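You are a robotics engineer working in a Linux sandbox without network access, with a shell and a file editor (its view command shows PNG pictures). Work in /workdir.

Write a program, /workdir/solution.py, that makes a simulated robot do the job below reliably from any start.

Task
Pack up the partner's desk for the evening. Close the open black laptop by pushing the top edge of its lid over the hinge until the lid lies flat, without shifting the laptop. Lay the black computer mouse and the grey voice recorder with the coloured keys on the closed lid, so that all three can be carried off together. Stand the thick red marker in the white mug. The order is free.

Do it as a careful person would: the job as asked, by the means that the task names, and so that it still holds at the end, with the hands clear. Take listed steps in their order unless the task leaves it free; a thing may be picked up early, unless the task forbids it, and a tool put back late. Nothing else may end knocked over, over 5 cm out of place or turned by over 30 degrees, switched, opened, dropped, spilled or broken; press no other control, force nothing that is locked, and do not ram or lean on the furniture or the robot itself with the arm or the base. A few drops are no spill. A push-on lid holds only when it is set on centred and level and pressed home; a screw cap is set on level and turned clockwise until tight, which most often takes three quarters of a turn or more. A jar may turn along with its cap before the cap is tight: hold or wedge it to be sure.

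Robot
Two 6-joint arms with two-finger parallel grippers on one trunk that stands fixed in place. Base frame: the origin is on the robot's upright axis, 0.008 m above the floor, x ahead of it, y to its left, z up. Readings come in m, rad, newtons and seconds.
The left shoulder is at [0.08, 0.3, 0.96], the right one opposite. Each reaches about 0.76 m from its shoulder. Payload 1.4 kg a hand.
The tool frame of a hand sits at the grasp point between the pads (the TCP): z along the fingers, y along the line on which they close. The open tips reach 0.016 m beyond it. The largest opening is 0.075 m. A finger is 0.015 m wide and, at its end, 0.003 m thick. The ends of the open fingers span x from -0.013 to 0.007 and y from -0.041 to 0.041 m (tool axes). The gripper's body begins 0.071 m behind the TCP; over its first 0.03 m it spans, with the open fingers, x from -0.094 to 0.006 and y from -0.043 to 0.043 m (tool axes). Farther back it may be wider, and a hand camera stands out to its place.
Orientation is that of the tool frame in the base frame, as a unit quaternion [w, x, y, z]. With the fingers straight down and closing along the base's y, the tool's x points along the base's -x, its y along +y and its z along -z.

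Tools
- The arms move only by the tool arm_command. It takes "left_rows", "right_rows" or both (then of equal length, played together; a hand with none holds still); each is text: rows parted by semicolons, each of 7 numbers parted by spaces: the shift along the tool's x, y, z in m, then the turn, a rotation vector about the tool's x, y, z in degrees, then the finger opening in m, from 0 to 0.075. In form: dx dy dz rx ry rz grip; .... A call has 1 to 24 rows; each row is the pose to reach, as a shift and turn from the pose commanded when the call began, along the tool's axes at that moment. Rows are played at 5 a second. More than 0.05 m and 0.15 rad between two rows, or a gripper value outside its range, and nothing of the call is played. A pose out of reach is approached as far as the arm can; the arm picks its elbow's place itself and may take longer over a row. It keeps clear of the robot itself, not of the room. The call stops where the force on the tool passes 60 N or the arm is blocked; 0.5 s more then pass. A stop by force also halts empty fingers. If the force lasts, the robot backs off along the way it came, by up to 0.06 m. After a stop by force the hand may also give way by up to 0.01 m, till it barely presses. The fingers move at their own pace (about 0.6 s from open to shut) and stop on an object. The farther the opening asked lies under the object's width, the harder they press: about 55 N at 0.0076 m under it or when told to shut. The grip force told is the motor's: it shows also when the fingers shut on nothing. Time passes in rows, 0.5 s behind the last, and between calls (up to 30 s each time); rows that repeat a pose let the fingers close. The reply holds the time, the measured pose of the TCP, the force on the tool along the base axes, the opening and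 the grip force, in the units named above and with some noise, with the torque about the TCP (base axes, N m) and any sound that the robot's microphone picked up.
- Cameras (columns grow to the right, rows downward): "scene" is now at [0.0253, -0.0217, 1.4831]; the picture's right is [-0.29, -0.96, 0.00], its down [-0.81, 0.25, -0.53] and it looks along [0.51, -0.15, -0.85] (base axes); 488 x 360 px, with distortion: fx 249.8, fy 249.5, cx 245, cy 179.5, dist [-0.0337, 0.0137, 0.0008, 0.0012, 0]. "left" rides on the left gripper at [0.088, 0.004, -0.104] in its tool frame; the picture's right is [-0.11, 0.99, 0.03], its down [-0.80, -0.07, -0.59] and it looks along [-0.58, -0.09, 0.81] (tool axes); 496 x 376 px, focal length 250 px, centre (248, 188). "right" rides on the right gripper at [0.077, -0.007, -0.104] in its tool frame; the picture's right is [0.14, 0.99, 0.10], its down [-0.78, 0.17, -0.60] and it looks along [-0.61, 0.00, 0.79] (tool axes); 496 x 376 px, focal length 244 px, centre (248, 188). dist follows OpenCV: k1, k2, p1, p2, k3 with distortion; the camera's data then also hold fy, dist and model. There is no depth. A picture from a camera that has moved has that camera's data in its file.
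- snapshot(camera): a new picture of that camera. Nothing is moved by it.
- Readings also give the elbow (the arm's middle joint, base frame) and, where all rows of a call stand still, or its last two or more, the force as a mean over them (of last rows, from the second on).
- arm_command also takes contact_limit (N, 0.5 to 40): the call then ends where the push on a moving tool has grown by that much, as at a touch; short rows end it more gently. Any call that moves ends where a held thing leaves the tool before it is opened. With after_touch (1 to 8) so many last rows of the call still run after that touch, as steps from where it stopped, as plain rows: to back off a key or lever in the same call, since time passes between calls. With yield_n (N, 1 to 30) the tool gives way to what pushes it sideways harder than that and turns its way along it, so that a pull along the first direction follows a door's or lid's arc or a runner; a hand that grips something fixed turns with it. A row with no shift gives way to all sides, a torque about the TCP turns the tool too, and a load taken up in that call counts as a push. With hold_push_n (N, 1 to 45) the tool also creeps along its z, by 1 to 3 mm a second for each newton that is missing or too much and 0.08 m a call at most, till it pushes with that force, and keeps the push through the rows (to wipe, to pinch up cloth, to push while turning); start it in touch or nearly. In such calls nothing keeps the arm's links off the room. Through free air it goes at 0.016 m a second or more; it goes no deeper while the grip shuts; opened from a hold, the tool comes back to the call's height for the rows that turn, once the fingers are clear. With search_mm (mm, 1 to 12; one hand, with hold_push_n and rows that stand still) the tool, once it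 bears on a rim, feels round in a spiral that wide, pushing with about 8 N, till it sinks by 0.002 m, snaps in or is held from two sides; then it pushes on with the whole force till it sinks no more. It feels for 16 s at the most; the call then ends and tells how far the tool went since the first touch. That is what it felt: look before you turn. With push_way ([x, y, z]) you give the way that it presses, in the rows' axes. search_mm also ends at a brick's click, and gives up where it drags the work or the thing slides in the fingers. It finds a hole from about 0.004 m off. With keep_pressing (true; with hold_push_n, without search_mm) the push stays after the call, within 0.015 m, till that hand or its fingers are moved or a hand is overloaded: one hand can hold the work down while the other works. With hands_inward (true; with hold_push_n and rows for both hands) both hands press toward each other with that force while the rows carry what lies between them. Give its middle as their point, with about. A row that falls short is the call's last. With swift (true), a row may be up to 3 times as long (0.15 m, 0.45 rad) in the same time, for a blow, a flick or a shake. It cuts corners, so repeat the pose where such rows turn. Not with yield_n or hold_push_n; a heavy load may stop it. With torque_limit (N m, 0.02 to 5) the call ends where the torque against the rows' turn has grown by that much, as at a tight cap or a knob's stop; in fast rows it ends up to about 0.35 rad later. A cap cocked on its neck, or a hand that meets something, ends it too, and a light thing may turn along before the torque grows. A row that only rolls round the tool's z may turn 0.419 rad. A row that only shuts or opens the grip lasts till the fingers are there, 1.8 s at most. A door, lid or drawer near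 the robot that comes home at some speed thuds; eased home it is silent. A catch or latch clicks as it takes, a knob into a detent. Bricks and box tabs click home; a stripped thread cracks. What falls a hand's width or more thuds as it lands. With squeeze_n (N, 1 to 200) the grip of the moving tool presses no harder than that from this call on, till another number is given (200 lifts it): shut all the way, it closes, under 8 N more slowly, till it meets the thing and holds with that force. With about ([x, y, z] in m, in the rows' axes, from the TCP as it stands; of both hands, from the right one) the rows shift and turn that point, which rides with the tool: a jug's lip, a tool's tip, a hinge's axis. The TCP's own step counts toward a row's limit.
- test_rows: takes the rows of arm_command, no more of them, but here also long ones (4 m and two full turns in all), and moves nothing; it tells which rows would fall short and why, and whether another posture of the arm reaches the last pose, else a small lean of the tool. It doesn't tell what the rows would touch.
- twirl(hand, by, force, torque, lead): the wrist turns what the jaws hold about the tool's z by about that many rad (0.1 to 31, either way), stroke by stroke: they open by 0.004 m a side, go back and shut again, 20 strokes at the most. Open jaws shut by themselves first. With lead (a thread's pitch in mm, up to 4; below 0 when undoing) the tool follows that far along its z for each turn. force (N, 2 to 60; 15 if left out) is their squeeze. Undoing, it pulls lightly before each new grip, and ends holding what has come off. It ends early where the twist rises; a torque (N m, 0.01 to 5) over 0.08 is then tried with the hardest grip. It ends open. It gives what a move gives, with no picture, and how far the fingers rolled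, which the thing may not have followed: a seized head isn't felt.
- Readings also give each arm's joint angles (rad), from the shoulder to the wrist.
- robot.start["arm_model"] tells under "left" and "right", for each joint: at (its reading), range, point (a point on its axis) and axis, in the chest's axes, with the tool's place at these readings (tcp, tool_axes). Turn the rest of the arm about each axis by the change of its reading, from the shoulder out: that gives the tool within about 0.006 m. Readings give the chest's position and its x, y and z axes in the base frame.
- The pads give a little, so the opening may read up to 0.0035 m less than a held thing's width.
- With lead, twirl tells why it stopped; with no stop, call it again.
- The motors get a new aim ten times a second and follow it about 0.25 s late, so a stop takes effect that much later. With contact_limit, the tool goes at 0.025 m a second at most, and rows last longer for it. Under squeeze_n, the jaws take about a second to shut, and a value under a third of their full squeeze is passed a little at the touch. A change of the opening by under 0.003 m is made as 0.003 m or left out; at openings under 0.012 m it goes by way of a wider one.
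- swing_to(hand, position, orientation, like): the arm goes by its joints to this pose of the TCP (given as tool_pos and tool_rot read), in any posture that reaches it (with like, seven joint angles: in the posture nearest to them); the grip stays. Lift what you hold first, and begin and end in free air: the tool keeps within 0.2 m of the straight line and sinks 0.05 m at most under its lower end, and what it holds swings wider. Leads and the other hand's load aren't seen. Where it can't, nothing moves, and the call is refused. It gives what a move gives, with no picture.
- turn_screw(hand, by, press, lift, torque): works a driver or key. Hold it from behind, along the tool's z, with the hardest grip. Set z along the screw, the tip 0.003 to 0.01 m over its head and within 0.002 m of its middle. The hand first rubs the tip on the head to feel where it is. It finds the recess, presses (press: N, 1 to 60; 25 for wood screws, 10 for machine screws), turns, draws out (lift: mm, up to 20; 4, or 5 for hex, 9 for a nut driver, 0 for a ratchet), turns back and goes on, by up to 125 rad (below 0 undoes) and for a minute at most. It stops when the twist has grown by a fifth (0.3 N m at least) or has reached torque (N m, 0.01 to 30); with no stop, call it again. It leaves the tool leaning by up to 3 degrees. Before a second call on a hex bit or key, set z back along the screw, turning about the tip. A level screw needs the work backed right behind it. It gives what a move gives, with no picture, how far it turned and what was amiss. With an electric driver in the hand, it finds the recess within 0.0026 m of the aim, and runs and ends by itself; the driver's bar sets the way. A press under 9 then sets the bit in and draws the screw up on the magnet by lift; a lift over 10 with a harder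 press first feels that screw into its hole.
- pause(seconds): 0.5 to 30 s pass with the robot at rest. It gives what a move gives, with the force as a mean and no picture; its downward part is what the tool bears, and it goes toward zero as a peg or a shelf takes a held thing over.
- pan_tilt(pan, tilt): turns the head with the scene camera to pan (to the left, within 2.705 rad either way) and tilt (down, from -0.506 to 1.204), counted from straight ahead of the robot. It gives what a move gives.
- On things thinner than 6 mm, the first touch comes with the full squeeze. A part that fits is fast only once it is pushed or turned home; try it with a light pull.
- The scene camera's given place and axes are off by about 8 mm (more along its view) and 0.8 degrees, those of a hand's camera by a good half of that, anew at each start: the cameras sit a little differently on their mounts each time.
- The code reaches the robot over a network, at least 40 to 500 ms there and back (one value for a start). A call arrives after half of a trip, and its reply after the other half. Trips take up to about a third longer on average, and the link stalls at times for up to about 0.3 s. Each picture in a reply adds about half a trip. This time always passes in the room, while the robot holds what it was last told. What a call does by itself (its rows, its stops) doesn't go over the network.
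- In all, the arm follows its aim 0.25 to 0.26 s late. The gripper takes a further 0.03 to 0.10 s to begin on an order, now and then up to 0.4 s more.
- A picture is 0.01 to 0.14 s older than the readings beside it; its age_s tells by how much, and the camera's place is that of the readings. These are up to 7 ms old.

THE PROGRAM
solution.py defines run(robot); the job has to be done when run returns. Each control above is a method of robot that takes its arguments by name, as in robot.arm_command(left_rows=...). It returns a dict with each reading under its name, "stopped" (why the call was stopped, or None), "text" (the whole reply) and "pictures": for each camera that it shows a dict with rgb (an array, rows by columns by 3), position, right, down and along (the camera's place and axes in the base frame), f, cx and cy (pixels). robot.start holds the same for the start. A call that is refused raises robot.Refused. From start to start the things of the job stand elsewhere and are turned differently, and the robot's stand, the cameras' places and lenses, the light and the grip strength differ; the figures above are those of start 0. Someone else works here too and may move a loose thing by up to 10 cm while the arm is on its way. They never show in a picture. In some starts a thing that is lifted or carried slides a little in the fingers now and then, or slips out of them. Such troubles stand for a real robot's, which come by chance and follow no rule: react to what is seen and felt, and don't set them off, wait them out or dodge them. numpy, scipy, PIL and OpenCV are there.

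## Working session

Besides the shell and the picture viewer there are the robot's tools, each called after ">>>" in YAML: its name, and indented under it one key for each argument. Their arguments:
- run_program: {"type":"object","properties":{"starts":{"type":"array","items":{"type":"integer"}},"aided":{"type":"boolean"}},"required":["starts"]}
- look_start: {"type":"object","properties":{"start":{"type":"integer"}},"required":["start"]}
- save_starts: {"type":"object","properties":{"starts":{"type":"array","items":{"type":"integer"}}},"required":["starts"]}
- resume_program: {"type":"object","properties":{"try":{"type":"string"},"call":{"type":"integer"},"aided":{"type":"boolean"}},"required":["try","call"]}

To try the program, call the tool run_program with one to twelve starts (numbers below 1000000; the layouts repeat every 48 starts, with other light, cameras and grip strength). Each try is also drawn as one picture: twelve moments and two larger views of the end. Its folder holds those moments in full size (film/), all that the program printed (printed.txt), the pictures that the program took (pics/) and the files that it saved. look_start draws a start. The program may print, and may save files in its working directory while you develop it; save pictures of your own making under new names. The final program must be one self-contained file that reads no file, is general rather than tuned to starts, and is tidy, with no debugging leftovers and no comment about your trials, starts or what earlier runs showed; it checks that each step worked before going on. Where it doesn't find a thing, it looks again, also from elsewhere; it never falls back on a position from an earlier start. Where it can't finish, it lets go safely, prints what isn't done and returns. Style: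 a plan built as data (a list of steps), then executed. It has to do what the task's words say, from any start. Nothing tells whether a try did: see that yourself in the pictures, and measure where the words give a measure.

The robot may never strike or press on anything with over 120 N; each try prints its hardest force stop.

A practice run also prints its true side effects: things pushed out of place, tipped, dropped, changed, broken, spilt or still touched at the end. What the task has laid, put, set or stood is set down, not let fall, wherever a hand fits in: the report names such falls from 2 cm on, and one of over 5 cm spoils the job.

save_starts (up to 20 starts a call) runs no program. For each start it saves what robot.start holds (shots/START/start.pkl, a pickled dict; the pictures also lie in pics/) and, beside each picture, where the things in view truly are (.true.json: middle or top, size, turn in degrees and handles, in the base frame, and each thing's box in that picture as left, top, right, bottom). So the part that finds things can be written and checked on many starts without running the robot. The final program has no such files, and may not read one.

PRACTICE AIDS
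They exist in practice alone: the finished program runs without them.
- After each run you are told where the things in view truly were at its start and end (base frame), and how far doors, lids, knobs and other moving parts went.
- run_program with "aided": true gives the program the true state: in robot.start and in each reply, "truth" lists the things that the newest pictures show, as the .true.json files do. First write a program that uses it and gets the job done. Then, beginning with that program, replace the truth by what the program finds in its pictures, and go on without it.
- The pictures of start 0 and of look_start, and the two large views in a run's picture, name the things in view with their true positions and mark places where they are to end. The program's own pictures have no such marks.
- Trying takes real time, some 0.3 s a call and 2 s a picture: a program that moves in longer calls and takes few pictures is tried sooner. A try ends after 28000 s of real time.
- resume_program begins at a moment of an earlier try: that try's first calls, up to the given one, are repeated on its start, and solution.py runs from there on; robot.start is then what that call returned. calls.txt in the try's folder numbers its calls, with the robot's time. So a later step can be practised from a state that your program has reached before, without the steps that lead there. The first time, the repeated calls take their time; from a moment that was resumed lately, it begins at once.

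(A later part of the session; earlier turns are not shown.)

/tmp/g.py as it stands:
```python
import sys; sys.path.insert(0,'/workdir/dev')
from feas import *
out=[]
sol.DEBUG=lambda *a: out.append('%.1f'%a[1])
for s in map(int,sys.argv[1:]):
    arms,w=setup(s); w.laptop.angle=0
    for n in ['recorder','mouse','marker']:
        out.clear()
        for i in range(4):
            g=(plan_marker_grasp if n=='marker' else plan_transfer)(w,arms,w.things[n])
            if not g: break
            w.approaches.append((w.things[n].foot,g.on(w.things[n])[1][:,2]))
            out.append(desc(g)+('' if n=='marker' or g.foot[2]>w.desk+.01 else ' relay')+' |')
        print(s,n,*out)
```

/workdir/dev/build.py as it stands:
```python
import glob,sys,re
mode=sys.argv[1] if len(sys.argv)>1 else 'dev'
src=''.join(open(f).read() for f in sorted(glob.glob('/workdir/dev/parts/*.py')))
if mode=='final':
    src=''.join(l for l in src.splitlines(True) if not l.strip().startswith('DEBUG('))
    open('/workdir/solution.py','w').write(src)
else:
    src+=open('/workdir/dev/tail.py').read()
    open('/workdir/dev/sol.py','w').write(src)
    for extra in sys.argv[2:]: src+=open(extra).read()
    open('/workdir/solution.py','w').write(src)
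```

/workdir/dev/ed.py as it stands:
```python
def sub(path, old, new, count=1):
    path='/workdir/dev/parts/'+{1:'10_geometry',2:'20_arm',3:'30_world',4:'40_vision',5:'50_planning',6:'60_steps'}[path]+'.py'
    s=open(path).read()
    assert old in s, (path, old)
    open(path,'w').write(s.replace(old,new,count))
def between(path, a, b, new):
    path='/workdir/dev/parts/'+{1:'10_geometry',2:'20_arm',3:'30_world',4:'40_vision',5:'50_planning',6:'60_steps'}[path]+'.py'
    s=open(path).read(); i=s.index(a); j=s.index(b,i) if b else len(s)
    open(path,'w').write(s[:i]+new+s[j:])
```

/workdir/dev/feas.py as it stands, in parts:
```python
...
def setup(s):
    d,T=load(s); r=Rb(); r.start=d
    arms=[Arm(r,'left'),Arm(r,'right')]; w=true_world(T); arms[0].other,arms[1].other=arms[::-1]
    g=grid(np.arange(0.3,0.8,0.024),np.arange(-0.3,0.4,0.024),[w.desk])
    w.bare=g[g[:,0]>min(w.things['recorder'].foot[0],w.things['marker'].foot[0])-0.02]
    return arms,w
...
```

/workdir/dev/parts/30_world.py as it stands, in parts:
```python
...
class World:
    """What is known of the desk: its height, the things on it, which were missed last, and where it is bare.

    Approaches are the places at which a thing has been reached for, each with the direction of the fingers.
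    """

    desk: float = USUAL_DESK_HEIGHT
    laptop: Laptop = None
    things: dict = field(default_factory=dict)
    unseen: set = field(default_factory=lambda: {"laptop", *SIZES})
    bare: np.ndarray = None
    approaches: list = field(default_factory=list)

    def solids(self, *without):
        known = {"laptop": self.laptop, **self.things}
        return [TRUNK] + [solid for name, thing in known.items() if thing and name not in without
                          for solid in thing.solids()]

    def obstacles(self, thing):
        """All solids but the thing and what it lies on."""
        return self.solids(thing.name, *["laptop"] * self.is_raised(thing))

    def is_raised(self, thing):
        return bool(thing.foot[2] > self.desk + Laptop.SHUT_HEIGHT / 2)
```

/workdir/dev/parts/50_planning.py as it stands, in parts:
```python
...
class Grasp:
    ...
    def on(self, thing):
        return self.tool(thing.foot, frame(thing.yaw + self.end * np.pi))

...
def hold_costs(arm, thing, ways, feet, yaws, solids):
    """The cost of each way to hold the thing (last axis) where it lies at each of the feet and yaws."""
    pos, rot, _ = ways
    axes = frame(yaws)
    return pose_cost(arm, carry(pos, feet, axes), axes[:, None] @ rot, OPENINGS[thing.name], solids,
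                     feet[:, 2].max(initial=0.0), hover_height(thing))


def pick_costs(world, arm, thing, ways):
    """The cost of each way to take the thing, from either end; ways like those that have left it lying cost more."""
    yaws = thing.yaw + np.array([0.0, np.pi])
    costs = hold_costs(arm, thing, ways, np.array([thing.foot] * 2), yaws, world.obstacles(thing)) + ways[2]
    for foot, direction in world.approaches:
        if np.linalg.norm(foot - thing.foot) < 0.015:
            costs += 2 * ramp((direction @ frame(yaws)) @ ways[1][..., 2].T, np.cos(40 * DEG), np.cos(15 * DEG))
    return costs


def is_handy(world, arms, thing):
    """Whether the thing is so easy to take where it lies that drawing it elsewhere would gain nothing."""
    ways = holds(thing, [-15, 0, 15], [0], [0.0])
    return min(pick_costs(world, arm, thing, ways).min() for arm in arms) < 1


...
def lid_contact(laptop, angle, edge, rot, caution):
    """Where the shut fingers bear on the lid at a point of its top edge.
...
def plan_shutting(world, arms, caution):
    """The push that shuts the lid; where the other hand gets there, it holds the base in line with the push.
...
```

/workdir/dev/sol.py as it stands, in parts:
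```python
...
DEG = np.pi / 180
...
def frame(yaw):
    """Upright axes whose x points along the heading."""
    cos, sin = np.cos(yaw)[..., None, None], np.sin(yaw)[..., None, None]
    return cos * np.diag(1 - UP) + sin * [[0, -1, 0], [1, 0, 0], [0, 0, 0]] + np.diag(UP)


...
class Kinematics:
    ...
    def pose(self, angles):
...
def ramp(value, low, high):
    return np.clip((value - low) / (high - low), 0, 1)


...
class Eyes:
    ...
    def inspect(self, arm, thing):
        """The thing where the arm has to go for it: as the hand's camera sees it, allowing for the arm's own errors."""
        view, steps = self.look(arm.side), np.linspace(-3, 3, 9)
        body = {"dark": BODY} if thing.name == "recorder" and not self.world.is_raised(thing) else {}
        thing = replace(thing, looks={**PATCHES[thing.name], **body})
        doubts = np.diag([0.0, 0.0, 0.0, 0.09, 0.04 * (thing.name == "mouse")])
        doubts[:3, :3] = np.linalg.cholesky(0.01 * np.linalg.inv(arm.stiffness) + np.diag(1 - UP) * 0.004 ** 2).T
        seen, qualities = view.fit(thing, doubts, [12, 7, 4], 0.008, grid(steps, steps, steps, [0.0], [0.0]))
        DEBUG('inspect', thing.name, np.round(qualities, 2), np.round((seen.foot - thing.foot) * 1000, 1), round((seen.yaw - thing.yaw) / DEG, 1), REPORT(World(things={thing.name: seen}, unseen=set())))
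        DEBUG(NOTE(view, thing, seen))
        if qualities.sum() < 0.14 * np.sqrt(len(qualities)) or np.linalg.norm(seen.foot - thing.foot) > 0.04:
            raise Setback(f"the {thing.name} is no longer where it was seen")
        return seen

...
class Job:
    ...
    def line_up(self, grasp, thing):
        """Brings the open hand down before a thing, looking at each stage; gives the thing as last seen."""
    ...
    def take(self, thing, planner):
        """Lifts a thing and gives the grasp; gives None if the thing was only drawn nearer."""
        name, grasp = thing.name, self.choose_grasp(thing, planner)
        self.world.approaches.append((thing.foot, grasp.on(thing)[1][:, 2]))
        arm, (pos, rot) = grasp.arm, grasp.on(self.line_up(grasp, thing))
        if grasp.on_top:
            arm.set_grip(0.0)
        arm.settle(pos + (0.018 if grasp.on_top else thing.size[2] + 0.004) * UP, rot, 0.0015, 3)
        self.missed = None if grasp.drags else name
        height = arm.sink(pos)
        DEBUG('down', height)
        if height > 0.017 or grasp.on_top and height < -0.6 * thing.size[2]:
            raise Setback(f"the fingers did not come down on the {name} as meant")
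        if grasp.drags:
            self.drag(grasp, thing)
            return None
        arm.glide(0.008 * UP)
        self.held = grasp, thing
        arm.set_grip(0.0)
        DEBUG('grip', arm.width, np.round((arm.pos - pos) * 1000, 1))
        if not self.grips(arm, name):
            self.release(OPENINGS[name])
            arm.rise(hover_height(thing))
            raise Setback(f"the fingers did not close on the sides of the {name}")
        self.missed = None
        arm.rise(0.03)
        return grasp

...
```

```bash
cd /workdir/dev; python3 - <<'EOF'
from ed import *
sub(3,'''    Approaches are the places at which a thing has been reached for, each with the direction of the fingers.
''','''    Vain approaches are the places where a hand failed to line up with a thing, each with the direction of its fingers.
''')
sub(3,'    approaches: list','    vain_approaches: list')
sub(3,'''    def is_raised(self, thing):''','''    def vain_directions(self, thing):
        return [direction for foot, direction in self.vain_approaches if np.linalg.norm(foot - thing.foot) < 0.015]

    def is_raised(self, thing):''')
between(5,'''    """The cost of each way to take the thing, from either end; ways''','''def is_handy''','''    """The cost of each way to take the thing, from either end; it is higher for ways like those that have failed."""
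    yaws = thing.yaw + np.array([0.0, np.pi])
    costs = hold_costs(arm, thing, ways, np.array([thing.foot] * 2), yaws, world.obstacles(thing)) + ways[2]
    for direction in world.vain_directions(thing):
        costs += 3 * ramp(direction @ frame(yaws) @ ways[1][..., 2].T, np.cos(30 * DEG), np.cos(10 * DEG))
    return costs


''')
sub(6,'''        self.world.approaches.append((thing.foot, grasp.on(thing)[1][:, 2]))
        arm, (pos, rot) = grasp.arm, grasp.on(self.line_up(grasp, thing))
''','''        try:
            arm, (pos, rot) = grasp.arm, grasp.on(self.line_up(grasp, thing))
        except self.troubles:
            self.world.vain_approaches.append((thing.foot, grasp.on(thing)[1][:, 2]))
            raise
''')
sub(4,'''        """The thing where the arm has to go for it: as the hand's camera sees it, allowing for the arm's own errors."""
''','''        """The thing where the arm has to go for it: as the hand's camera sees it, allowing for the arm's own errors.

        A fainter likeness will do for a thing that was missed before and yet has stayed where it was.
        """
''')
sub(4,'''        if qualities.sum() < 0.14 * np.sqrt(len(qualities)) or''','''        least = 0.08 if self.world.vain_directions(thing) else 0.14
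        if qualities.sum() < least * np.sqrt(len(qualities)) or''')
EOF
python3 build.py dev; python3 /tmp/g.py 34; cd ..; grep -h "inspect" runs/04[016]*/debug.txt runs/03[78]*/debug.txt | python3 -c "
import sys,re,collections,numpy as np
D=collections.defaultdict(list)
for l in sys.stdin:
    m=re.match(r'\s*# inspect (\w+) \[([^\]]*)\]',l); q=np.array(m[2].split(),float); D[m[1]].append(q.sum()/len(q)**.5)
for k,v in D.items(): print(k,len(v),np.round(np.sort(v)[:32],2))
"
```

```text
recorder 170 [0.   0.11 0.11 0.12 0.12 0.13 0.13 0.13 0.13 0.13 0.13 0.15 0.15 0.15
 0.16 0.17 0.17 0.18 0.19 0.19 0.2  0.2  0.2  0.2  0.21 0.21 0.25 0.28
 0.28 0.29 0.32 0.33]
mouse 269 [0.   0.   0.   0.02 0.1  0.16 0.16 0.17 0.19 0.19 0.2  0.22 0.23 0.23
 0.23 0.23 0.23 0.24 0.24 0.24 0.25 0.25 0.26 0.26 0.26 0.26 0.26 0.27
 0.27 0.27 0.28 0.28]
marker 156 [0.32 0.34 0.34 0.34 0.35 0.36 0.36 0.37 0.37 0.39 0.4  0.4  0.4  0.4
 0.41 0.41 0.41 0.41 0.41 0.42 0.42 0.42 0.43 0.43 0.43 0.45 0.45 0.45
 0.46 0.48 0.49 0.51]Traceback (most recent call last):
  File "/tmp/g.py", line 12, in <module>
    w.approaches.append((w.things[n].foot,g.on(w.things[n])[1][:,2]))
    ^^^^^^^^^^^^
AttributeError: 'World' object has no attribute 'approaches'
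```

>>> run_program:
  starts: [130,96,100,101,104,108,112,122,124,125]

```text
start 130: the program ran to its end; ended at 473 s after 374 calls; force stops 0; side effects: none; picture: runs/047_start130/film.png
truly, at the start (base frame, m): partner laptop lid middle [0.665, -0.29, 0.897], turned to 105.0 degrees (shut 0.0, open 105.0); computer mouse middle [0.694, 0.134, 0.779], turned -167.0 degrees; partner laptop middle [0.619, -0.145, 0.767], turned -162.0 degrees; voice recorder middle [0.555, 0.097, 0.771], turned -59.0 degrees; marker middle [0.519, 0.324, 0.769], turned 23.0 degrees; mug middle [0.652, 0.298, 0.807], turned -20.0 degrees; partner laptop power key middle [0.506, -0.283, 0.774], slid to -0.0 (shut 0.0, open 0.002); partner laptop print key middle [0.49, -0.232, 0.774], slid to -0.0 (shut 0.0, open 0.002); voice recorder stop key middle [0.533, 0.083, 0.783], slid to -0.0 (shut 0.0, open 0.002); voice recorder play key middle [0.514, 0.072, 0.783], slid to -0.0 (shut 0.0, open 0.002); voice recorder record key middle [0.552, 0.095, 0.783], slid to -0.0 (shut 0.0, open 0.002)
truly, at the end (base frame, m): partner laptop lid middle [0.618, -0.144, 0.781], turned to -0.0 degrees (shut 0.0, open 105.0); computer mouse middle [0.55, -0.162, 0.803], turned -142.0 degrees; partner laptop middle [0.619, -0.145, 0.767], turned -162.0 degrees; voice recorder middle [0.665, -0.12, 0.795], turned -71.0 degrees; marker middle [0.627, 0.305, 0.836], turned -88.0 degrees; mug middle [0.647, 0.3, 0.807], turned -20.0 degrees
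truly, parts that move: partner laptop lid turns from 0 (shut) to 105 (open) degrees: 105 at the start, -0 to 105 on the way, -0 at the end; partner laptop power key slides from 0 (shut) to 2 (open) mm: -0 at the start, -0 to -0 on the way, -0 at the end; partner laptop print key slides from 0 (shut) to 2 (open) mm: -0 at the start, -0 to -0 on the way, -0 at the end; voice recorder stop key slides from 0 (shut) to 2 (open) mm: -0 at the start, -0 to -0 on the way, -0 at the end; voice recorder play key slides from 0 (shut) to 2 (open) mm: -0 at the start, -0 to -0 on the way, -0 at the end; voice recorder record key slides from 0 (shut) to 2 (open) mm: -0 at the start, -0 to -0 on the way, -0 at the end
Setback: the recorder is no longer where it was seen
The desk is packed up.

start 96: the program ran to its end; ended at 341 s after 258 calls; force stops 0; side effects: none; picture: runs/047_start96/film.png
truly, at the start (base frame, m): partner laptop lid middle [0.522, -0.343, 0.879], turned to 105.0 degrees (shut 0.0, open 105.0); computer mouse middle [0.7, 0.03, 0.761], turned 54.0 degrees; partner laptop middle [0.535, -0.191, 0.749], turned 175.0 degrees; voice recorder middle [0.553, 0.064, 0.753], turned -77.0 degrees; marker middle [0.496, 0.194, 0.751], turned 28.0 degrees; mug middle [0.648, 0.178, 0.79], turned 171.0 degrees; voice recorder play key middle [0.506, 0.053, 0.766], slid to -0.0 (shut 0.0, open 0.002); voice recorder stop key middle [0.527, 0.059, 0.766], slid to -0.0 (shut 0.0, open 0.002); voice recorder record key middle [0.549, 0.064, 0.766], slid to -0.0 (shut 0.0, open 0.002); partner laptop power key middle [0.379, -0.275, 0.755], slid to -0.0 (shut 0.0, open 0.002); partner laptop print key middle [0.383, -0.222, 0.755],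 slid to -0.0 (shut 0.0, open 0.002); mobile phone middle [0.54, -0.866, 0.747], turned -90.0 degrees
truly, at the end (base frame, m): partner laptop lid middle [0.535, -0.19, 0.763], turned to -0.0 degrees (shut 0.0, open 105.0); computer mouse middle [0.439, -0.163, 0.784], turned -7.0 degrees; partner laptop middle [0.535, -0.191, 0.749], turned 175.0 degrees; voice recorder middle [0.57, -0.179, 0.777], turned -2.0 degrees; marker middle [0.651, 0.171, 0.819], turned 159.0 degrees; mug middle [0.648, 0.178, 0.79], turned 171.0 degrees
truly, parts that move: partner laptop lid turns from 0 (shut) to 105 (open) degrees: 105 at the start, -0 to 105.1 on the way, -0 at the end; voice recorder play key slides from 0 (shut) to 2 (open) mm: -0 at the start, -0 to -0 on the way, -0 at the end; voice recorder stop key slides from 0 (shut) to 2 (open) mm: -0 at the start, -0 to -0 on the way, -0 at the end; voice recorder record key slides from 0 (shut) to 2 (open) mm: -0 at the start, -0 to -0 on the way, -0 at the end; partner laptop power key slides from 0 (shut) to 2 (open) mm: -0 at the start, -0 to -0 on the way, -0 at the end; partner laptop print key slides from 0 (shut) to 2 (open) mm: -0 at the start, -0 to -0 on the way, -0 at the end
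The desk is packed up.

start 100: the program ran to its end; ended at 399 s after 289 calls; force stops 0; side effects: none; picture: runs/047_start100/film.png
truly, at the start (base frame, m): partner laptop lid middle [0.682, -0.181, 0.898], turned to 101.5 degrees (shut 0.0, open 105.0); computer mouse middle [0.642, 0.173, 0.776], turned 101.0 degrees; partner laptop middle [0.536, -0.175, 0.766], turned -92.0 degrees; voice recorder middle [0.458, 0.126, 0.769], turned 97.0 degrees; marker middle [0.517, 0.249, 0.767], turned -71.0 degrees; mug middle [0.624, 0.305, 0.806], turned 178.0 degrees; partner laptop print key middle [0.574, -0.326, 0.772], slid to -0.0 (shut 0.0, open 0.002); voice recorder record key middle [0.462, 0.127, 0.782], slid to -0.0 (shut 0.0, open 0.002); voice recorder stop key middle [0.483, 0.13, 0.782], slid to -0.0 (shut 0.0, open 0.002); voice recorder play key middle [0.505, 0.132, 0.782], slid to -0.0 (shut 0.0, open 0.002); partner laptop power key middle [0.628, -0.328, 0.772], slid to -0.0 (shut 0.0, open 0.002)
truly, at the end (base frame, m): partner laptop lid middle [0.535, -0.175, 0.78], turned to -0.0 degrees (shut 0.0, open 105.0); computer mouse middle [0.532, -0.24, 0.8], turned 46.0 degrees; partner laptop middle [0.536, -0.175, 0.766], turned -92.0 degrees; voice recorder middle [0.547, -0.091, 0.794], turned 88.0 degrees; marker middle [0.65, 0.309, 0.828], turned 46.0 degrees; mug middle [0.624, 0.304, 0.806], turned 178.0 degrees
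truly, parts that move: partner laptop lid turns from 0 (shut) to 105 (open) degrees: 101.5 at the start, -0 to 101.7 on the way, -0 at the end; partner laptop print key slides from 0 (shut) to 2 (open) mm: -0 at the start, -0 to -0 on the way, -0 at the end; voice recorder record key slides from 0 (shut) to 2 (open) mm: -0 at the start, -0 to -0 on the way, -0 at the end; voice recorder stop key slides from 0 (shut) to 2 (open) mm: -0 at the start, -0 to -0 on the way, -0 at the end; voice recorder play key slides from 0 (shut) to 2 (open) mm: -0 at the start, -0 to -0 on the way, -0 at the end; partner laptop power key slides from 0 (shut) to 2 (open) mm: -0 at the start, -0 to -0 on the way, -0 at the end
Setback: the mouse is no longer where it was seen
The desk is packed up.

start 101: the program ran to its end; ended at 560 s after 481 calls; force stops 0; side effects: none; picture: runs/047_start101/film.png
truly, at the start (base frame, m): partner laptop lid middle [0.597, -0.277, 0.893], turned to 102.3 degrees (shut 0.0, open 105.0); computer mouse middle [0.67, 0.046, 0.771], turned 107.0 degrees; partner laptop middle [0.457, -0.231, 0.761], turned -108.0 degrees; voice recorder middle [0.478, 0.068, 0.765], turned 14.0 degrees; marker middle [0.557, 0.281, 0.763], turned 158.0 degrees; mug middle [0.667, 0.185, 0.801], turned -84.0 degrees; partner laptop print key middle [0.452, -0.387, 0.768], slid to -0.0 (shut 0.0, open 0.002); partner laptop power key middle [0.503, -0.403, 0.768], slid to -0.0 (shut 0.0, open 0.002); voice recorder record key middle [0.479, 0.065, 0.778], slid to -0.0 (shut 0.0, open 0.002); voice recorder stop key middle [0.484, 0.043, 0.778], slid to -0.0 (shut 0.0, open 0.002); voice recorder play key middle [0.49, 0.022, 0.778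], slid to -0.0 (shut 0.0, open 0.002)
truly, at the end (base frame, m): partner laptop lid middle [0.455, -0.231, 0.775], turned to -0.0 degrees (shut 0.0, open 105.0); computer mouse middle [0.464, -0.342, 0.796], turned 165.0 degrees; partner laptop middle [0.456, -0.231, 0.761], turned -108.0 degrees; voice recorder middle [0.494, -0.164, 0.789], turned -107.0 degrees; marker middle [0.703, 0.187, 0.823], turned 133.0 degrees; mug middle [0.695, 0.174, 0.801], turned -86.0 degrees; voice recorder play key middle [0.448, -0.15, 0.802], slid to -0.0 (shut 0.0, open 0.002); voice recorder stop key middle [0.469, -0.156, 0.802], slid to -0.0 (shut 0.0, open 0.002); voice recorder record key middle [0.49, -0.163, 0.802], slid to -0.0 (shut 0.0, open 0.002)
truly, parts that move: partner laptop lid turns from 0 (shut) to 105 (open) degrees: 102.3 at the start, -0 to 102.3 on the way, -0 at the end; partner laptop print key slides from 0 (shut) to 2 (open) mm: -0 at the start, -0 to -0 on the way, -0 at the end; partner laptop power key slides from 0 (shut) to 2 (open) mm: -0 at the start, -0 to -0 on the way, -0 at the end; voice recorder record key slides from 0 (shut) to 2 (open) mm: -0 at the start, -0 to -0 on the way, -0 at the end; voice recorder stop key slides from 0 (shut) to 2 (open) mm: -0 at the start, -0 to -0 on the way, -0 at the end; voice recorder play key slides from 0 (shut) to 2 (open) mm: -0 at the start, -0 to -0 on the way, -0 at the end
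Setback: the right arm did not get to where it was sent
The desk is packed up.

start 104: the program ran to its end; ended at 1275 s after 757 calls; force stops 0; side effects: none; picture: runs/047_start104/film.png
truly, at the start (base frame, m): partner laptop lid middle [0.741, -0.101, 0.897], turned to 105.0 degrees (shut 0.0, open 105.0); computer mouse middle [0.625, 0.131, 0.78], turned 71.0 degrees; partner laptop middle [0.589, -0.122, 0.767], turned -82.0 degrees; voice recorder middle [0.452, 0.141, 0.77], turned -100.0 degrees; marker middle [0.422, 0.315, 0.768], turned -117.0 degrees; mug middle [0.593, 0.291, 0.807], turned 78.0 degrees; voice recorder play key middle [0.405, 0.15, 0.783], slid to -0.0 (shut 0.0, open 0.002); voice recorder stop key middle [0.426, 0.146, 0.783], slid to -0.0 (shut 0.0, open 0.002); voice recorder record key middle [0.448, 0.142, 0.783], slid to -0.0 (shut 0.0, open 0.002); partner laptop print key middle [0.654, -0.264, 0.774], slid to -0.0 (shut 0.0, open 0.002); partner laptop power key middle [0.706, -0.256, 0.774], slid to -0.0 (shut 0.0, open 0.002); summons sheet middle [0.765, 0.515, 0.76], its own corners [[0.599, 0.591, 0.76], [0.638, 0.384, 0.76], [0.93, 0.44, 0.76], [0.891, 0.646, 0.76]], 100% lying open
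truly, at the end (base frame, m): partner laptop lid middle [0.746, -0.075, 0.9], turned to 98.1 degrees (shut 0.0, open 105.0); computer mouse middle [0.633, 0.148, 0.779], turned 50.0 degrees; partner laptop middle [0.609, -0.095, 0.767], turned -82.0 degrees; voice recorder middle [0.452, 0.141, 0.77], turned -100.0 degrees; marker middle [0.573, 0.289, 0.836], turned -65.0 degrees; mug middle [0.594, 0.291, 0.807], turned 78.0 degrees; voice recorder play key middle [0.405, 0.15, 0.783], slid to -0.0 (shut 0.0, open 0.002); voice recorder stop key middle [0.426, 0.146, 0.783], slid to -0.0 (shut 0.0, open 0.002); voice recorder record key middle [0.448, 0.142, 0.783], slid to -0.0 (shut 0.0, open 0.002)
truly, parts that move: partner laptop lid turns from 0 (shut) to 105 (open) degrees: 105 at the start, 98.1 to 105 on the way, 98.1 at the end; voice recorder play key slides from 0 (shut) to 2 (open) mm: -0 at the start, -0 to -0 on the way, -0 at the end; voice recorder stop key slides from 0 (shut) to 2 (open) mm: -0 at the start, -0 to -0 on the way, -0 at the end; voice recorder record key slides from 0 (shut) to 2 (open) mm: -0 at the start, -0 to -0 on the way, -0 at the end; partner laptop print key slides from 0 (shut) to 2 (open) mm: -0 at the start, -0 to -0 on the way, -0 at the end; partner laptop power key slides from 0 (shut) to 2 (open) mm: -0 at the start, -0 to -0 on the way, -0 at the end
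Setback: the fingers slipped off the lid
Setback: no clear way for the right arm
Setback: no clear way for the right arm
Setback: stopped in row 8 (right hand): the arm was blocked (hand on something outside); the commanded pose is now the measured one
Setback: the left arm did not get to where it was sent
Setback: the left arm did not get to where it was sent
Setback: stopped in row 8 (left hand): the arm was blocked (hand on something outside); the commanded pose is now the measured one
Setback: stopped in row 8 (left hand): the arm was blocked (hand on something outside); the commanded pose is now the measured one
Not done: shut the laptop; lay the voice recorder on the lid; lay the mouse on the lid; keep the laptop from shifting

start 108: the program ran to its end; ended at 345 s after 294 calls; force stops 0; side effects: none; picture: runs/047_start108/film.png
truly, at the start (base frame, m): partner laptop lid middle [0.563, -0.264, 0.897], turned to 105.0 degrees (shut 0.0, open 105.0); computer mouse middle [0.611, 0.129, 0.777], turned -12.0 degrees; partner laptop middle [0.544, -0.112, 0.767], turned -173.0 degrees; voice recorder middle [0.472, 0.114, 0.77], turned 34.0 degrees; marker middle [0.425, 0.328, 0.768], turned 86.0 degrees; mug middle [0.589, 0.285, 0.807], turned 20.0 degrees; partner laptop power key middle [0.408, -0.227, 0.773], slid to -0.0 (shut 0.0, open 0.002); voice recorder record key middle [0.475, 0.111, 0.783], slid to -0.0 (shut 0.0, open 0.002); voice recorder stop key middle [0.487, 0.092, 0.783], slid to -0.0 (shut 0.0, open 0.002); partner laptop print key middle [0.401, -0.174, 0.773], slid to -0.0 (shut 0.0, open 0.002); voice recorder play key middle [0.499, 0.074, 0.783], slid to -0.0 (shut 0.0, open 0.002); summons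 sheet middle [0.744, 0.496, 0.759], its own corners [[0.577, 0.568, 0.76], [0.621, 0.362, 0.76], [0.911, 0.425, 0.76], [0.867, 0.63, 0.759]], 100% lying open
truly, at the end (base frame, m): partner laptop lid middle [0.544, -0.111, 0.781], turned to -0.0 degrees (shut 0.0, open 105.0); computer mouse middle [0.532, -0.117, 0.801], turned 6.0 degrees; partner laptop middle [0.544, -0.112, 0.767], turned -173.0 degrees; voice recorder middle [0.431, -0.131, 0.795], turned 5.0 degrees; marker middle [0.59, 0.288, 0.834], turned 32.0 degrees; mug middle [0.59, 0.285, 0.807], turned 20.0 degrees; voice recorder play key middle [0.435, -0.179, 0.807], slid to -0.0 (shut 0.0, open 0.002); voice recorder stop key middle [0.433, -0.157, 0.807], slid to -0.0 (shut 0.0, open 0.002); voice recorder record key middle [0.431, -0.135, 0.807], slid to -0.0 (shut 0.0, open 0.002)
truly, parts that move: partner laptop lid turns from 0 (shut) to 105 (open) degrees: 105 at the start, -0 to 105 on the way, -0 at the end; partner laptop power key slides from 0 (shut) to 2 (open) mm: -0 at the start, -0 to -0 on the way, -0 at the end; voice recorder record key slides from 0 (shut) to 2 (open) mm: -0 at the start, -0 to -0 on the way, -0 at the end; voice recorder stop key slides from 0 (shut) to 2 (open) mm: -0 at the start, -0 to -0 on the way, -0 at the end; partner laptop print key slides from 0 (shut) to 2 (open) mm: -0 at the start, -0 to -0 on the way, -0 at the end; voice recorder play key slides from 0 (shut) to 2 (open) mm: -0 at the start, -0 to -0 on the way, -0 at the end
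The desk is packed up.

start 112: the program ran to its end; ended at 663 s after 501 calls; force stops 0; side effects: none; picture: runs/047_start112/film.png
truly, at the start (base frame, m): partner laptop lid middle [0.669, -0.204, 0.881], turned to 105.0 degrees (shut 0.0, open 105.0); computer mouse middle [0.607, 0.12, 0.762], turned 174.0 degrees; partner laptop middle [0.517, -0.194, 0.751], turned -94.0 degrees; voice recorder middle [0.425, 0.215, 0.755], turned -172.0 degrees; marker middle [0.396, 0.359, 0.753], turned -28.0 degrees; mug middle [0.546, 0.306, 0.791], turned 110.0 degrees; voice recorder play key middle [0.418, 0.262, 0.767], slid to -0.0 (shut 0.0, open 0.002); voice recorder stop key middle [0.421, 0.24, 0.767], slid to -0.0 (shut 0.0, open 0.002); voice recorder record key middle [0.424, 0.219, 0.767], slid to -0.0 (shut 0.0, open 0.002); partner laptop print key middle [0.55, -0.346, 0.758], slid to -0.0 (shut 0.0, open 0.002); partner laptop power key middle [0.603, -0.35, 0.758], slid to -0.0 (shut 0.0, open 0.002); court diary middle [0.825, 0.208, 0.784], turned -72.0 degrees; summons sheet middle [0.761, 0.52, 0.744], its own corners [[0.599, 0.602, 0.744], [0.63, 0.394, 0.744], [0.924, 0.439, 0.744], [0.892, 0.646, 0.744]], 100% lying open
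truly, at the end (base frame, m): partner laptop lid middle [0.515, -0.194, 0.765], turned to -0.0 degrees (shut 0.0, open 105.0); computer mouse middle [0.514, -0.239, 0.786], turned 42.0 degrees; partner laptop middle [0.516, -0.194, 0.751], turned -94.0 degrees; voice recorder middle [0.538, -0.113, 0.779], turned -125.0 degrees; marker middle [0.554, 0.277, 0.813], turned 78.0 degrees; mug middle [0.549, 0.304, 0.791], turned 110.0 degrees
truly, parts that move: partner laptop lid turns from 0 (shut) to 105 (open) degrees: 105 at the start, -0 to 105 on the way, -0 at the end; voice recorder play key slides from 0 (shut) to 2 (open) mm: -0 at the start, -0 to -0 on the way, -0 at the end; voice recorder stop key slides from 0 (shut) to 2 (open) mm: -0 at the start, -0 to -0 on the way, -0 at the end; voice recorder record key slides from 0 (shut) to 2 (open) mm: -0 at the start, -0 to -0 on the way, -0 at the end; partner laptop print key slides from 0 (shut) to 2 (open) mm: -0 at the start, -0 to -0 on the way, -0 at the end; partner laptop power key slides from 0 (shut) to 2 (open) mm: -0 at the start, -0 to -0 on the way, -0 at the end
Setback: the fingers slipped off the lid
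Setback: stopped in row 8 (right hand): the arm was blocked (hand on something outside); the commanded pose is now the measured one
Setback: the mouse is no longer where it was seen
Setback: stopped in row 3 (left hand): the held thing left the tool; the commanded pose is now the measured one
The desk is packed up.

start 122: the program ran to its end; ended at 585 s after 348 calls; force stops 0; side effects: none; picture: runs/047_start122/film.png
truly, at the start (base frame, m): partner laptop lid middle [0.643, -0.196, 0.88], turned to 103.4 degrees (shut 0.0, open 105.0); computer mouse middle [0.645, 0.114, 0.762], turned -12.0 degrees; partner laptop middle [0.495, -0.173, 0.749], turned -99.0 degrees; voice recorder middle [0.469, 0.096, 0.752], turned 69.0 degrees; marker middle [0.472, 0.242, 0.75], turned -69.0 degrees; mug middle [0.581, 0.28, 0.789], turned -100.0 degrees; partner laptop print key middle [0.515, -0.328, 0.756], slid to -0.0 (shut 0.0, open 0.002); partner laptop power key middle [0.568, -0.336, 0.756], slid to -0.0 (shut 0.0, open 0.002); voice recorder record key middle [0.473, 0.095, 0.765], slid to -0.0 (shut 0.0, open 0.002); voice recorder stop key middle [0.494, 0.087, 0.765], slid to -0.0 (shut 0.0, open 0.002); voice recorder play key middle [0.514, 0.079, 0.765], slid to -0.0 (shut 0.0, open 0.002)
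truly, at the end (base frame, m): partner laptop lid middle [0.494, -0.173, 0.763], turned to -0.0 degrees (shut 0.0, open 105.0); computer mouse middle [0.486, -0.229, 0.786], turned -160.0 degrees; partner laptop middle [0.495, -0.173, 0.749], turned -99.0 degrees; voice recorder middle [0.52, -0.072, 0.777], turned 81.0 degrees; marker middle [0.605, 0.305, 0.817], turned 28.0 degrees; mug middle [0.581, 0.28, 0.789], turned -100.0 degrees
truly, parts that move: partner laptop lid turns from 0 (shut) to 105 (open) degrees: 103.4 at the start, -0 to 103.4 on the way, -0 at the end; partner laptop print key slides from 0 (shut) to 2 (open) mm: -0 at the start, -0 to -0 on the way, -0 at the end; partner laptop power key slides from 0 (shut) to 2 (open) mm: -0 at the start, -0 to -0 on the way, -0 at the end; voice recorder record key slides from 0 (shut) to 2 (open) mm: -0 at the start, -0 to -0 on the way, -0 at the end; voice recorder stop key slides from 0 (shut) to 2 (open) mm: -0 at the start, -0 to -0 on the way, -0 at the end; voice recorder play key slides from 0 (shut) to 2 (open) mm: -0 at the start, -0 to -0 on the way, -0 at the end
Setback: the mouse is no longer where it was seen
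Setback: stopped in row 3 (right hand): the held thing left the tool; the commanded pose is now the measured one
Setback: stopped in row 7 (right hand): the held thing left the tool; the commanded pose is now the measured one
The desk is packed up.

start 124: the program ran to its end; ended at 333 s after 248 calls; force stops 0; side effects: none; picture: runs/047_start124/film.png
truly, at the start (base frame, m): partner laptop lid middle [0.548, -0.263, 0.895], turned to 104.2 degrees (shut 0.0, open 105.0); computer mouse middle [0.628, 0.088, 0.777], turned 145.0 degrees; partner laptop middle [0.563, -0.113, 0.764], turned 174.0 degrees; voice recorder middle [0.414, 0.163, 0.768], turned -131.0 degrees; marker middle [0.507, 0.332, 0.766], turned -37.0 degrees; mug middle [0.654, 0.229, 0.804], turned 84.0 degrees; voice recorder play key middle [0.377, 0.194, 0.781], slid to -0.0 (shut 0.0, open 0.002); voice recorder stop key middle [0.394, 0.18, 0.781], slid to -0.0 (shut 0.0, open 0.002); voice recorder record key middle [0.411, 0.165, 0.781], slid to -0.0 (shut 0.0, open 0.002); partner laptop power key middle [0.404, -0.194, 0.771], slid to -0.0 (shut 0.0, open 0.002); partner laptop print key middle [0.41, -0.141, 0.771], slid to -0.0 (shut 0.0, open 0.002); summons sheet middle [0.79, 0.438, 0.757], its own corners [[0.629, 0.523, 0.758], [0.656, 0.315, 0.758], [0.95, 0.353, 0.757], [0.923, 0.562, 0.757]], 100% lying open
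truly, at the end (base frame, m): partner laptop lid middle [0.563, -0.112, 0.778], turned to -0.0 degrees (shut 0.0, open 105.0); computer mouse middle [0.614, -0.123, 0.801], turned 129.0 degrees; partner laptop middle [0.563, -0.113, 0.764], turned 174.0 degrees; voice recorder middle [0.461, -0.11, 0.792], turned 174.0 degrees; marker middle [0.663, 0.21, 0.827], turned 13.0 degrees; mug middle [0.654, 0.229, 0.804], turned 84.0 degrees; voice recorder record key middle [0.461, -0.106, 0.805], slid to -0.0 (shut 0.0, open 0.002)
truly, parts that move: partner laptop lid turns from 0 (shut) to 105 (open) degrees: 104.2 at the start, -0 to 104.3 on the way, -0 at the end; voice recorder play key slides from 0 (shut) to 2 (open) mm: -0 at the start, -0 to -0 on the way, -0 at the end; voice recorder stop key slides from 0 (shut) to 2 (open) mm: -0 at the start, -0 to -0 on the way, -0 at the end; voice recorder record key slides from 0 (shut) to 2 (open) mm: -0 at the start, -0 to -0 on the way, -0 at the end; partner laptop power key slides from 0 (shut) to 2 (open) mm: -0 at the start, -0 to -0 on the way, -0 at the end; partner laptop print key slides from 0 (shut) to 2 (open) mm: -0 at the start, -0 to -0 on the way, -0 at the end
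The desk is packed up.

start 125: the program ran to its end; ended at 482 s after 302 calls; force stops 0; side effects: none; picture: runs/047_start125/film.png
truly, at the start (base frame, m): partner laptop lid middle [0.518, -0.396, 0.892], turned to 105.0 degrees (shut 0.0, open 105.0); computer mouse middle [0.611, 0.072, 0.774], turned 163.0 degrees; partner laptop middle [0.518, -0.243, 0.762], turned -180.0 degrees; voice recorder middle [0.461, 0.123, 0.766], turned 169.0 degrees; marker middle [0.481, 0.337, 0.764], turned -116.0 degrees; mug middle [0.622, 0.19, 0.802], turned 23.0 degrees; voice recorder play key middle [0.47, 0.17, 0.779], slid to -0.0 (shut 0.0, open 0.002); voice recorder stop key middle [0.466, 0.149, 0.779], slid to -0.0 (shut 0.0, open 0.002); voice recorder record key middle [0.462, 0.127, 0.779], slid to -0.0 (shut 0.0, open 0.002); partner laptop print key middle [0.369, -0.286, 0.769], slid to -0.0 (shut 0.0, open 0.002); mobile phone middle [0.453, -0.837, 0.76], turned -92.0 degrees
truly, at the end (base frame, m): partner laptop lid middle [0.518, -0.242, 0.776], turned to -0.0 degrees (shut 0.0, open 105.0); computer mouse middle [0.532, -0.251, 0.799], turned 175.0 degrees; partner laptop middle [0.518, -0.243, 0.762], turned -180.0 degrees; voice recorder middle [0.408, -0.243, 0.79], turned 178.0 degrees; marker middle [0.604, 0.183, 0.831], turned 137.0 degrees; mug middle [0.622, 0.19, 0.802], turned 23.0 degrees; voice recorder record key middle [0.408, -0.239, 0.803], slid to -0.0 (shut 0.0, open 0.002); voice recorder stop key middle [0.409, -0.217, 0.803], slid to -0.0 (shut 0.0, open 0.002); voice recorder play key middle [0.409, -0.195, 0.803], slid to -0.0 (shut 0.0, open 0.002)
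truly, parts that move: partner laptop lid turns from 0 (shut) to 105 (open) degrees: 105 at the start, -0 to 105 on the way, -0 at the end; voice recorder play key slides from 0 (shut) to 2 (open) mm: -0 at the start, -0 to -0 on the way, -0 at the end; voice recorder stop key slides from 0 (shut) to 2 (open) mm: -0 at the start, -0 to -0 on the way, -0 at the end; voice recorder record key slides from 0 (shut) to 2 (open) mm: -0 at the start, -0 to -0 on the way, -0 at the end; partner laptop print key slides from 0 (shut) to 2 (open) mm: -0 at the start, -0 to -0 on the way, -0 at the end; partner laptop power key slides from 0 (shut) to 2 (open) mm: -0 at the start, -0 to -0 on the way, -0 at the end
Setback: the mouse is no longer where it was seen
The desk is packed up.
```

```bash
cd /workdir; grep -v -e sink -e cand -e 'red in' -e snap -e held runs/047*104/debug.txt | sed 's/ None//; s/  */ /g' | cut -c1-100 | grep -A75 -m1 "STEP shut"
```

```text
 # STEP shut the laptop
 # plan right 1.8563 [18.97 36.59 0.55]
 # miss 0.012
 # lid 101 [0. 1.] [-6. -0. -0.] 1
 # lid 100 [-1. -0.] [-6. 0. -8.] 2
 # lid 98 [-1. 0.] [-12. 0. -9.] 0
 # lid 97 [-4. -0.] [-12. 0. -9.] 0
 # lid 97 [-4. -0.] [-12. 0. -15.] 0
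 # lid 96 [-3. 0.] [-11. 0. -14.] 0
 # lid 95 [-1. -1.] [-11. 0. -17.] 0
 # lid 93 [ 0. -0.] [-11. -0. -12.] 0
 # lid 37 [ 3. -0.] [-9. -0. -0.] 0
 # survey lap(589,-119,758|187) rec(451,143,758|-7) mug(584,275,758|80) mar(416,307,758|63) mou(623,
 # STEP shut the laptop
 # plan right 3.789 [18.54 36.23 0.55]
 # miss 0.0078
 # lid 99 [0. 1.] [-7. -0. 4.] 1
 # lid 99 [-2. 1.] [-8. 0. -3.] 0
 # lid 98 [-4. 1.] [-8. 0. -4.] 0
 # lid 97 [-4. 2.] [-9. 0. -3.] 0
 # lid 96 [-5. 2.] [-9. 0. -8.] 1
 # lid 95 [-4. 3.] [-10. 0. -11.] 0
 # lid 95 [-4. 3.] [-11. 0. -17.] 1
 # lid 95 [-4. 3.] [-11. -0. -17.] 2
 # lid 95 [-4. 3.] [-11. -0. -18.] 3
 # harder 23 [-12. -2. -2.] [17.4, 2.2, 11.2]
 # harder 27 [-118. -23. -223.] [7.6, 1.3, -1.4]
 # lid 40 [-3. 3.] [-1. -0. -0.] 0
Setback: the fingers slipped off the lid
 # survey lap(589,-119,758|187) rec(451,144,758|-8) mug(584,275,758|80) mar(417,309,758|63) mou(622,
 # STEP shut the laptop
 # plan right 7.7991 [16.46 39.91 0. ]
 # miss 0.004
 # lid 99 [0. 1.] [-8. 0. -0.] 1
 # lid 98 [-3. 1.] [-9. -0. -6.] 0
 # lid 97 [-3. 0.] [-12. -0. -5.] 0
 # lid 96 [-3. -3.] [-11. -0. -14.] 0
 # lid 95 [-1. -5.] [-11. -0. -13.] 0
 # lid 95 [-0. -5.] [-11. 0. -15.] 0
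 # lid 95 [ 0. -5.] [-11. 0. -16.] 1
 # lid 94 [-0. -4.] [-11. -0. -13.] 2
 # lid 94 [ 1. -5.] [-10. -0. -11.] 0
 # lid 94 [ 1. -5.] [-11. 0. -17.] 1
 # harder 19 [-5. 1. -2.] [15.3, 2.8, 10.7]
 # harder 23 [-112. -16. -219.] [0.5, -0.1, -0.2]
 # lid 42 [ 2. -8.] [-1. -0. 0.] 0
 # survey lap(589,-119,758|187) rec(451,145,758|-1) mug(583,275,758|80) mar(416,308,758|63) mou(621,
 # STEP shut the laptop
 # plan right 3.979 [16.46 39.25 0. ]
 # miss 0.0131
 # lid 98 [0. 0.] [-9. -0. 1.] 1
 # lid 98 [-4. 1.] [-9. 0. -7.] 2
 # lid 97 [-4. -1.] [-12. 0. -8.] 0
 # lid 96 [-6. -1.] [-12. 0. -12.] 0
 # lid 95 [-5. -1.] [-12. 0. -15.] 0
 # lid 95 [-3. -1.] [-12. 0. -17.] 0
 # lid 94 [-3. -1.] [-12. 0. -16.] 1
 # lid 94 [-2. -1.] [-10. 0. -12.] 0
 # lid 93 [-1. -1.] [-11. 0. -17.] 1
 # harder 19 [-6. -1. 1.] [16.8, 2.6, 9.3]
 # harder 23 [-104. -17. -192.] [1.3, -0.4, -0.2]
 # lid 40 [-0. -0.] [ 0. 0. -0.] 0
 # survey lap(589,-120,758|188) rec(450,143,758|350) mug(583,275,758|80) mar(417,309,758|63) mou(623
 # STEP shut the laptop
 # plan right 3.9408 [16.46 39.02 0. ]
 # miss 0.0134
 # lid 99 [0. 1.] [-8. -0. 3.] 1
 # lid 98 [-5. -0.] [-9. 0. -6.] 2
 # lid 97 [-4. -0.] [-12. -0. -5.] 0
 # lid 96 [-5. -1.] [-12. -0. -10.] 0
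 # lid 96 [-4. -1.] [-12. -0. -11.] 0
 # lid 95 [-4. 0.] [-12. 0. -16.] 1
 # lid 95 [-3. -0.] [-11. 0. -14.] 2
 # lid 94 [-3. 1.] [-11. 0. -14.] 3
 # harder 21 [-7. 1. -1.] [14.6, 3.6, 11.4]
 # harder 25 [-18. -0. -3.] [17.0, 3.9, 13.6]
```

View /workdir/runs/047_start104/film.png

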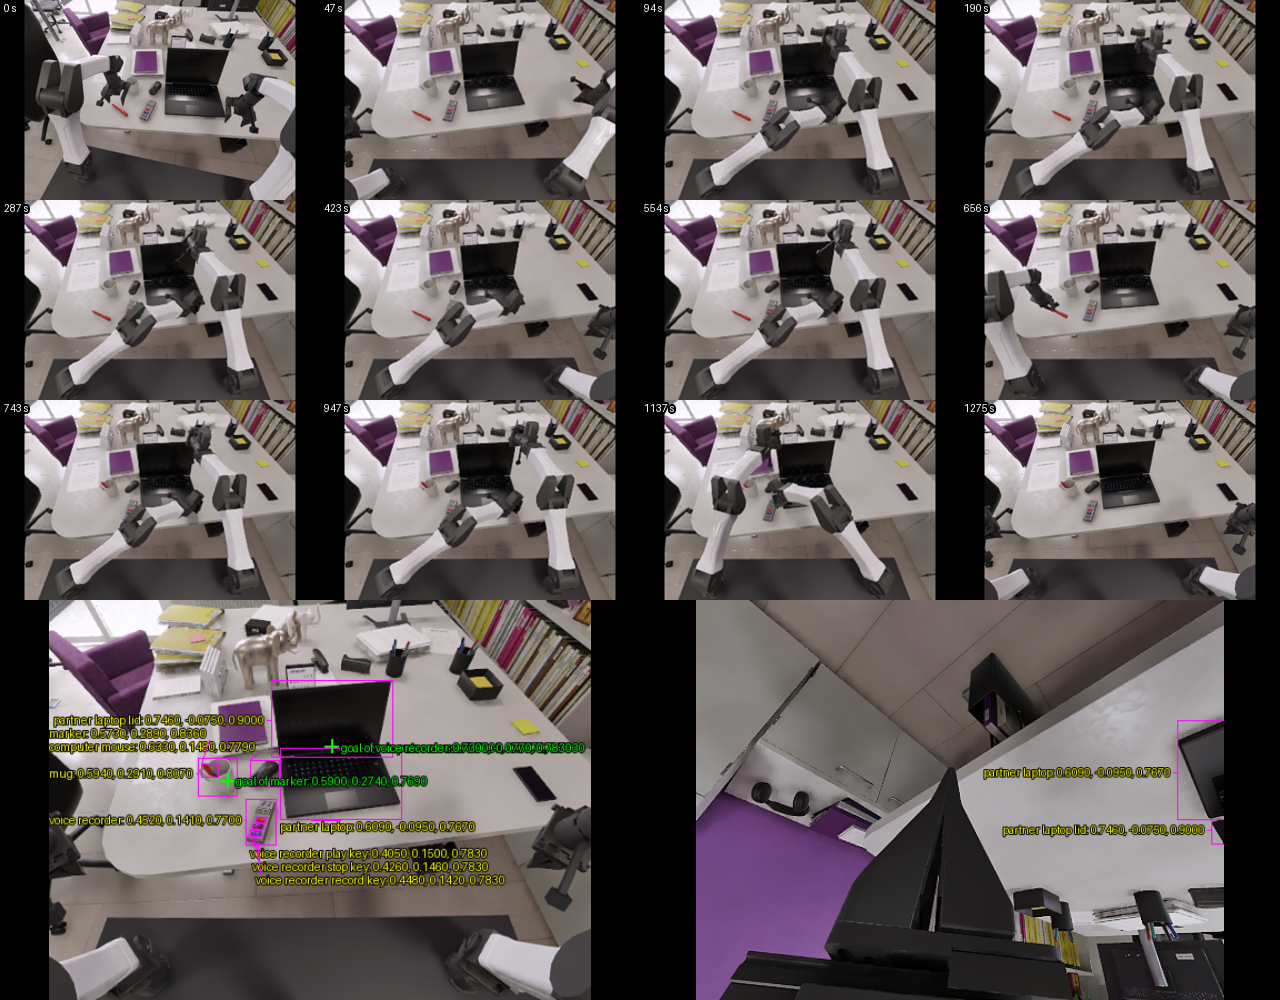

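```bash
cd /workdir/dev; cat ll2.py; cat > /tmp/p.py <<'EOF'
import sys; sys.path.insert(0,'/workdir/dev')
from feas import *
f=lambda a:' '.join('%.0f'%x for x in a)
for s in map(int,sys.argv[1:]):
    arms,w=setup(s); L=w.laptop
    p=plan_shutting(w,arms,0); arm=p.arm
    rots=arm.kin.pose(p.path)[1]; k=np.s_[:81:16]
    sl=[lid_contact(L,a,L.hinge,r[None],0)[2][0]/DEG for a,r in zip(p.arc[k],rots[k])]
    print(s,'yaw %.0f'%(L.yaw/DEG%360),arm.side,'%.2f'%p.cost,'slant',f(sl),'| lean',f(p.leans[k]/DEG),'| pitch',f(p.path[k,1:4].sum(1)/DEG),'| side',f(p.path[k,4]/DEG),'| roll',f(p.path[k,5]/DEG),'| w',f(p.path[k,3]/DEG))
print(np.round(arm.kin.low/DEG),np.round(arm.kin.high/DEG),np.round(arm.kin.links,3),arm.kin.wrist_in_tool.round(3))
EOF
python3 /tmp/p.py 8 16 4 5 26 3 32 21; grep -n "STEP shut" -m1 -B3 ../runs/047*104/debug.txt | cut -c1-80; grep -m3 -A1 snap ../runs/047*104/debug.txt | head -0; grep "snap" ../runs/047*104/debug.txt | head -12 | tr -d '\n'
```

```text
from common import *
import sol,sys
from sol import *
log=pickle.load(open('/workdir/runs/%s/log.pkl'%sys.argv[1],'rb')); T={}; side=sys.argv[2]
for i,(n,k,r) in enumerate(log):
    T.update({t['name']:t for t in r.get('truth',[])})
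    if int(sys.argv[3])<=i<=int(sys.argv[4]) and n=='arm_command':
        L=true_world(T).laptop; A=L.lid_axes(L.angle); p=np.array(r[side+'_tool_pos']); R=rotm(r[side+'_tool_rot'])
        print(i,'a%.1f'%(L.angle/DEG),'tip',np.round(((p+R@TIP-L.hinge)@A-[L.LENGTH,0,0])*1000),'z',np.round(R[:,2]@A,2),'y',np.round(R[:,1]@A,2),'F',np.round(np.array(r[side+'_force'])@A))
40-  #    cand marker 0.56 [0.41 0.31]
41-  #    cand mouse 0.49 [0.62 0.13]
42-  # survey lap(589,-119,758|187) rec(451,144,758|344) mug(583,275,758|80) mar
43:  # STEP shut the laptop
  #    snap 6 scene  #    snap 9 left  #    snap 16 scene  #    snap 22 right  #    snap 28 scene  #    snap 32 scene  #    snap 80 scene  #    snap 135 scene  #    snap 194 scene  #    snap 251 scene  #    snap 305 scene  #    snap 361 sceneTraceback (most recent call last):
  File "/tmp/p.py", line 6, in <module>
    p=plan_shutting(w,arms,0); arm=p.arm
  File "/workdir/dev/sol.py", line 1470, in plan_shutting
    raise Setback("the lid's top edge is out of reach")
sol.Setback: the lid's top edge is out of reach
```

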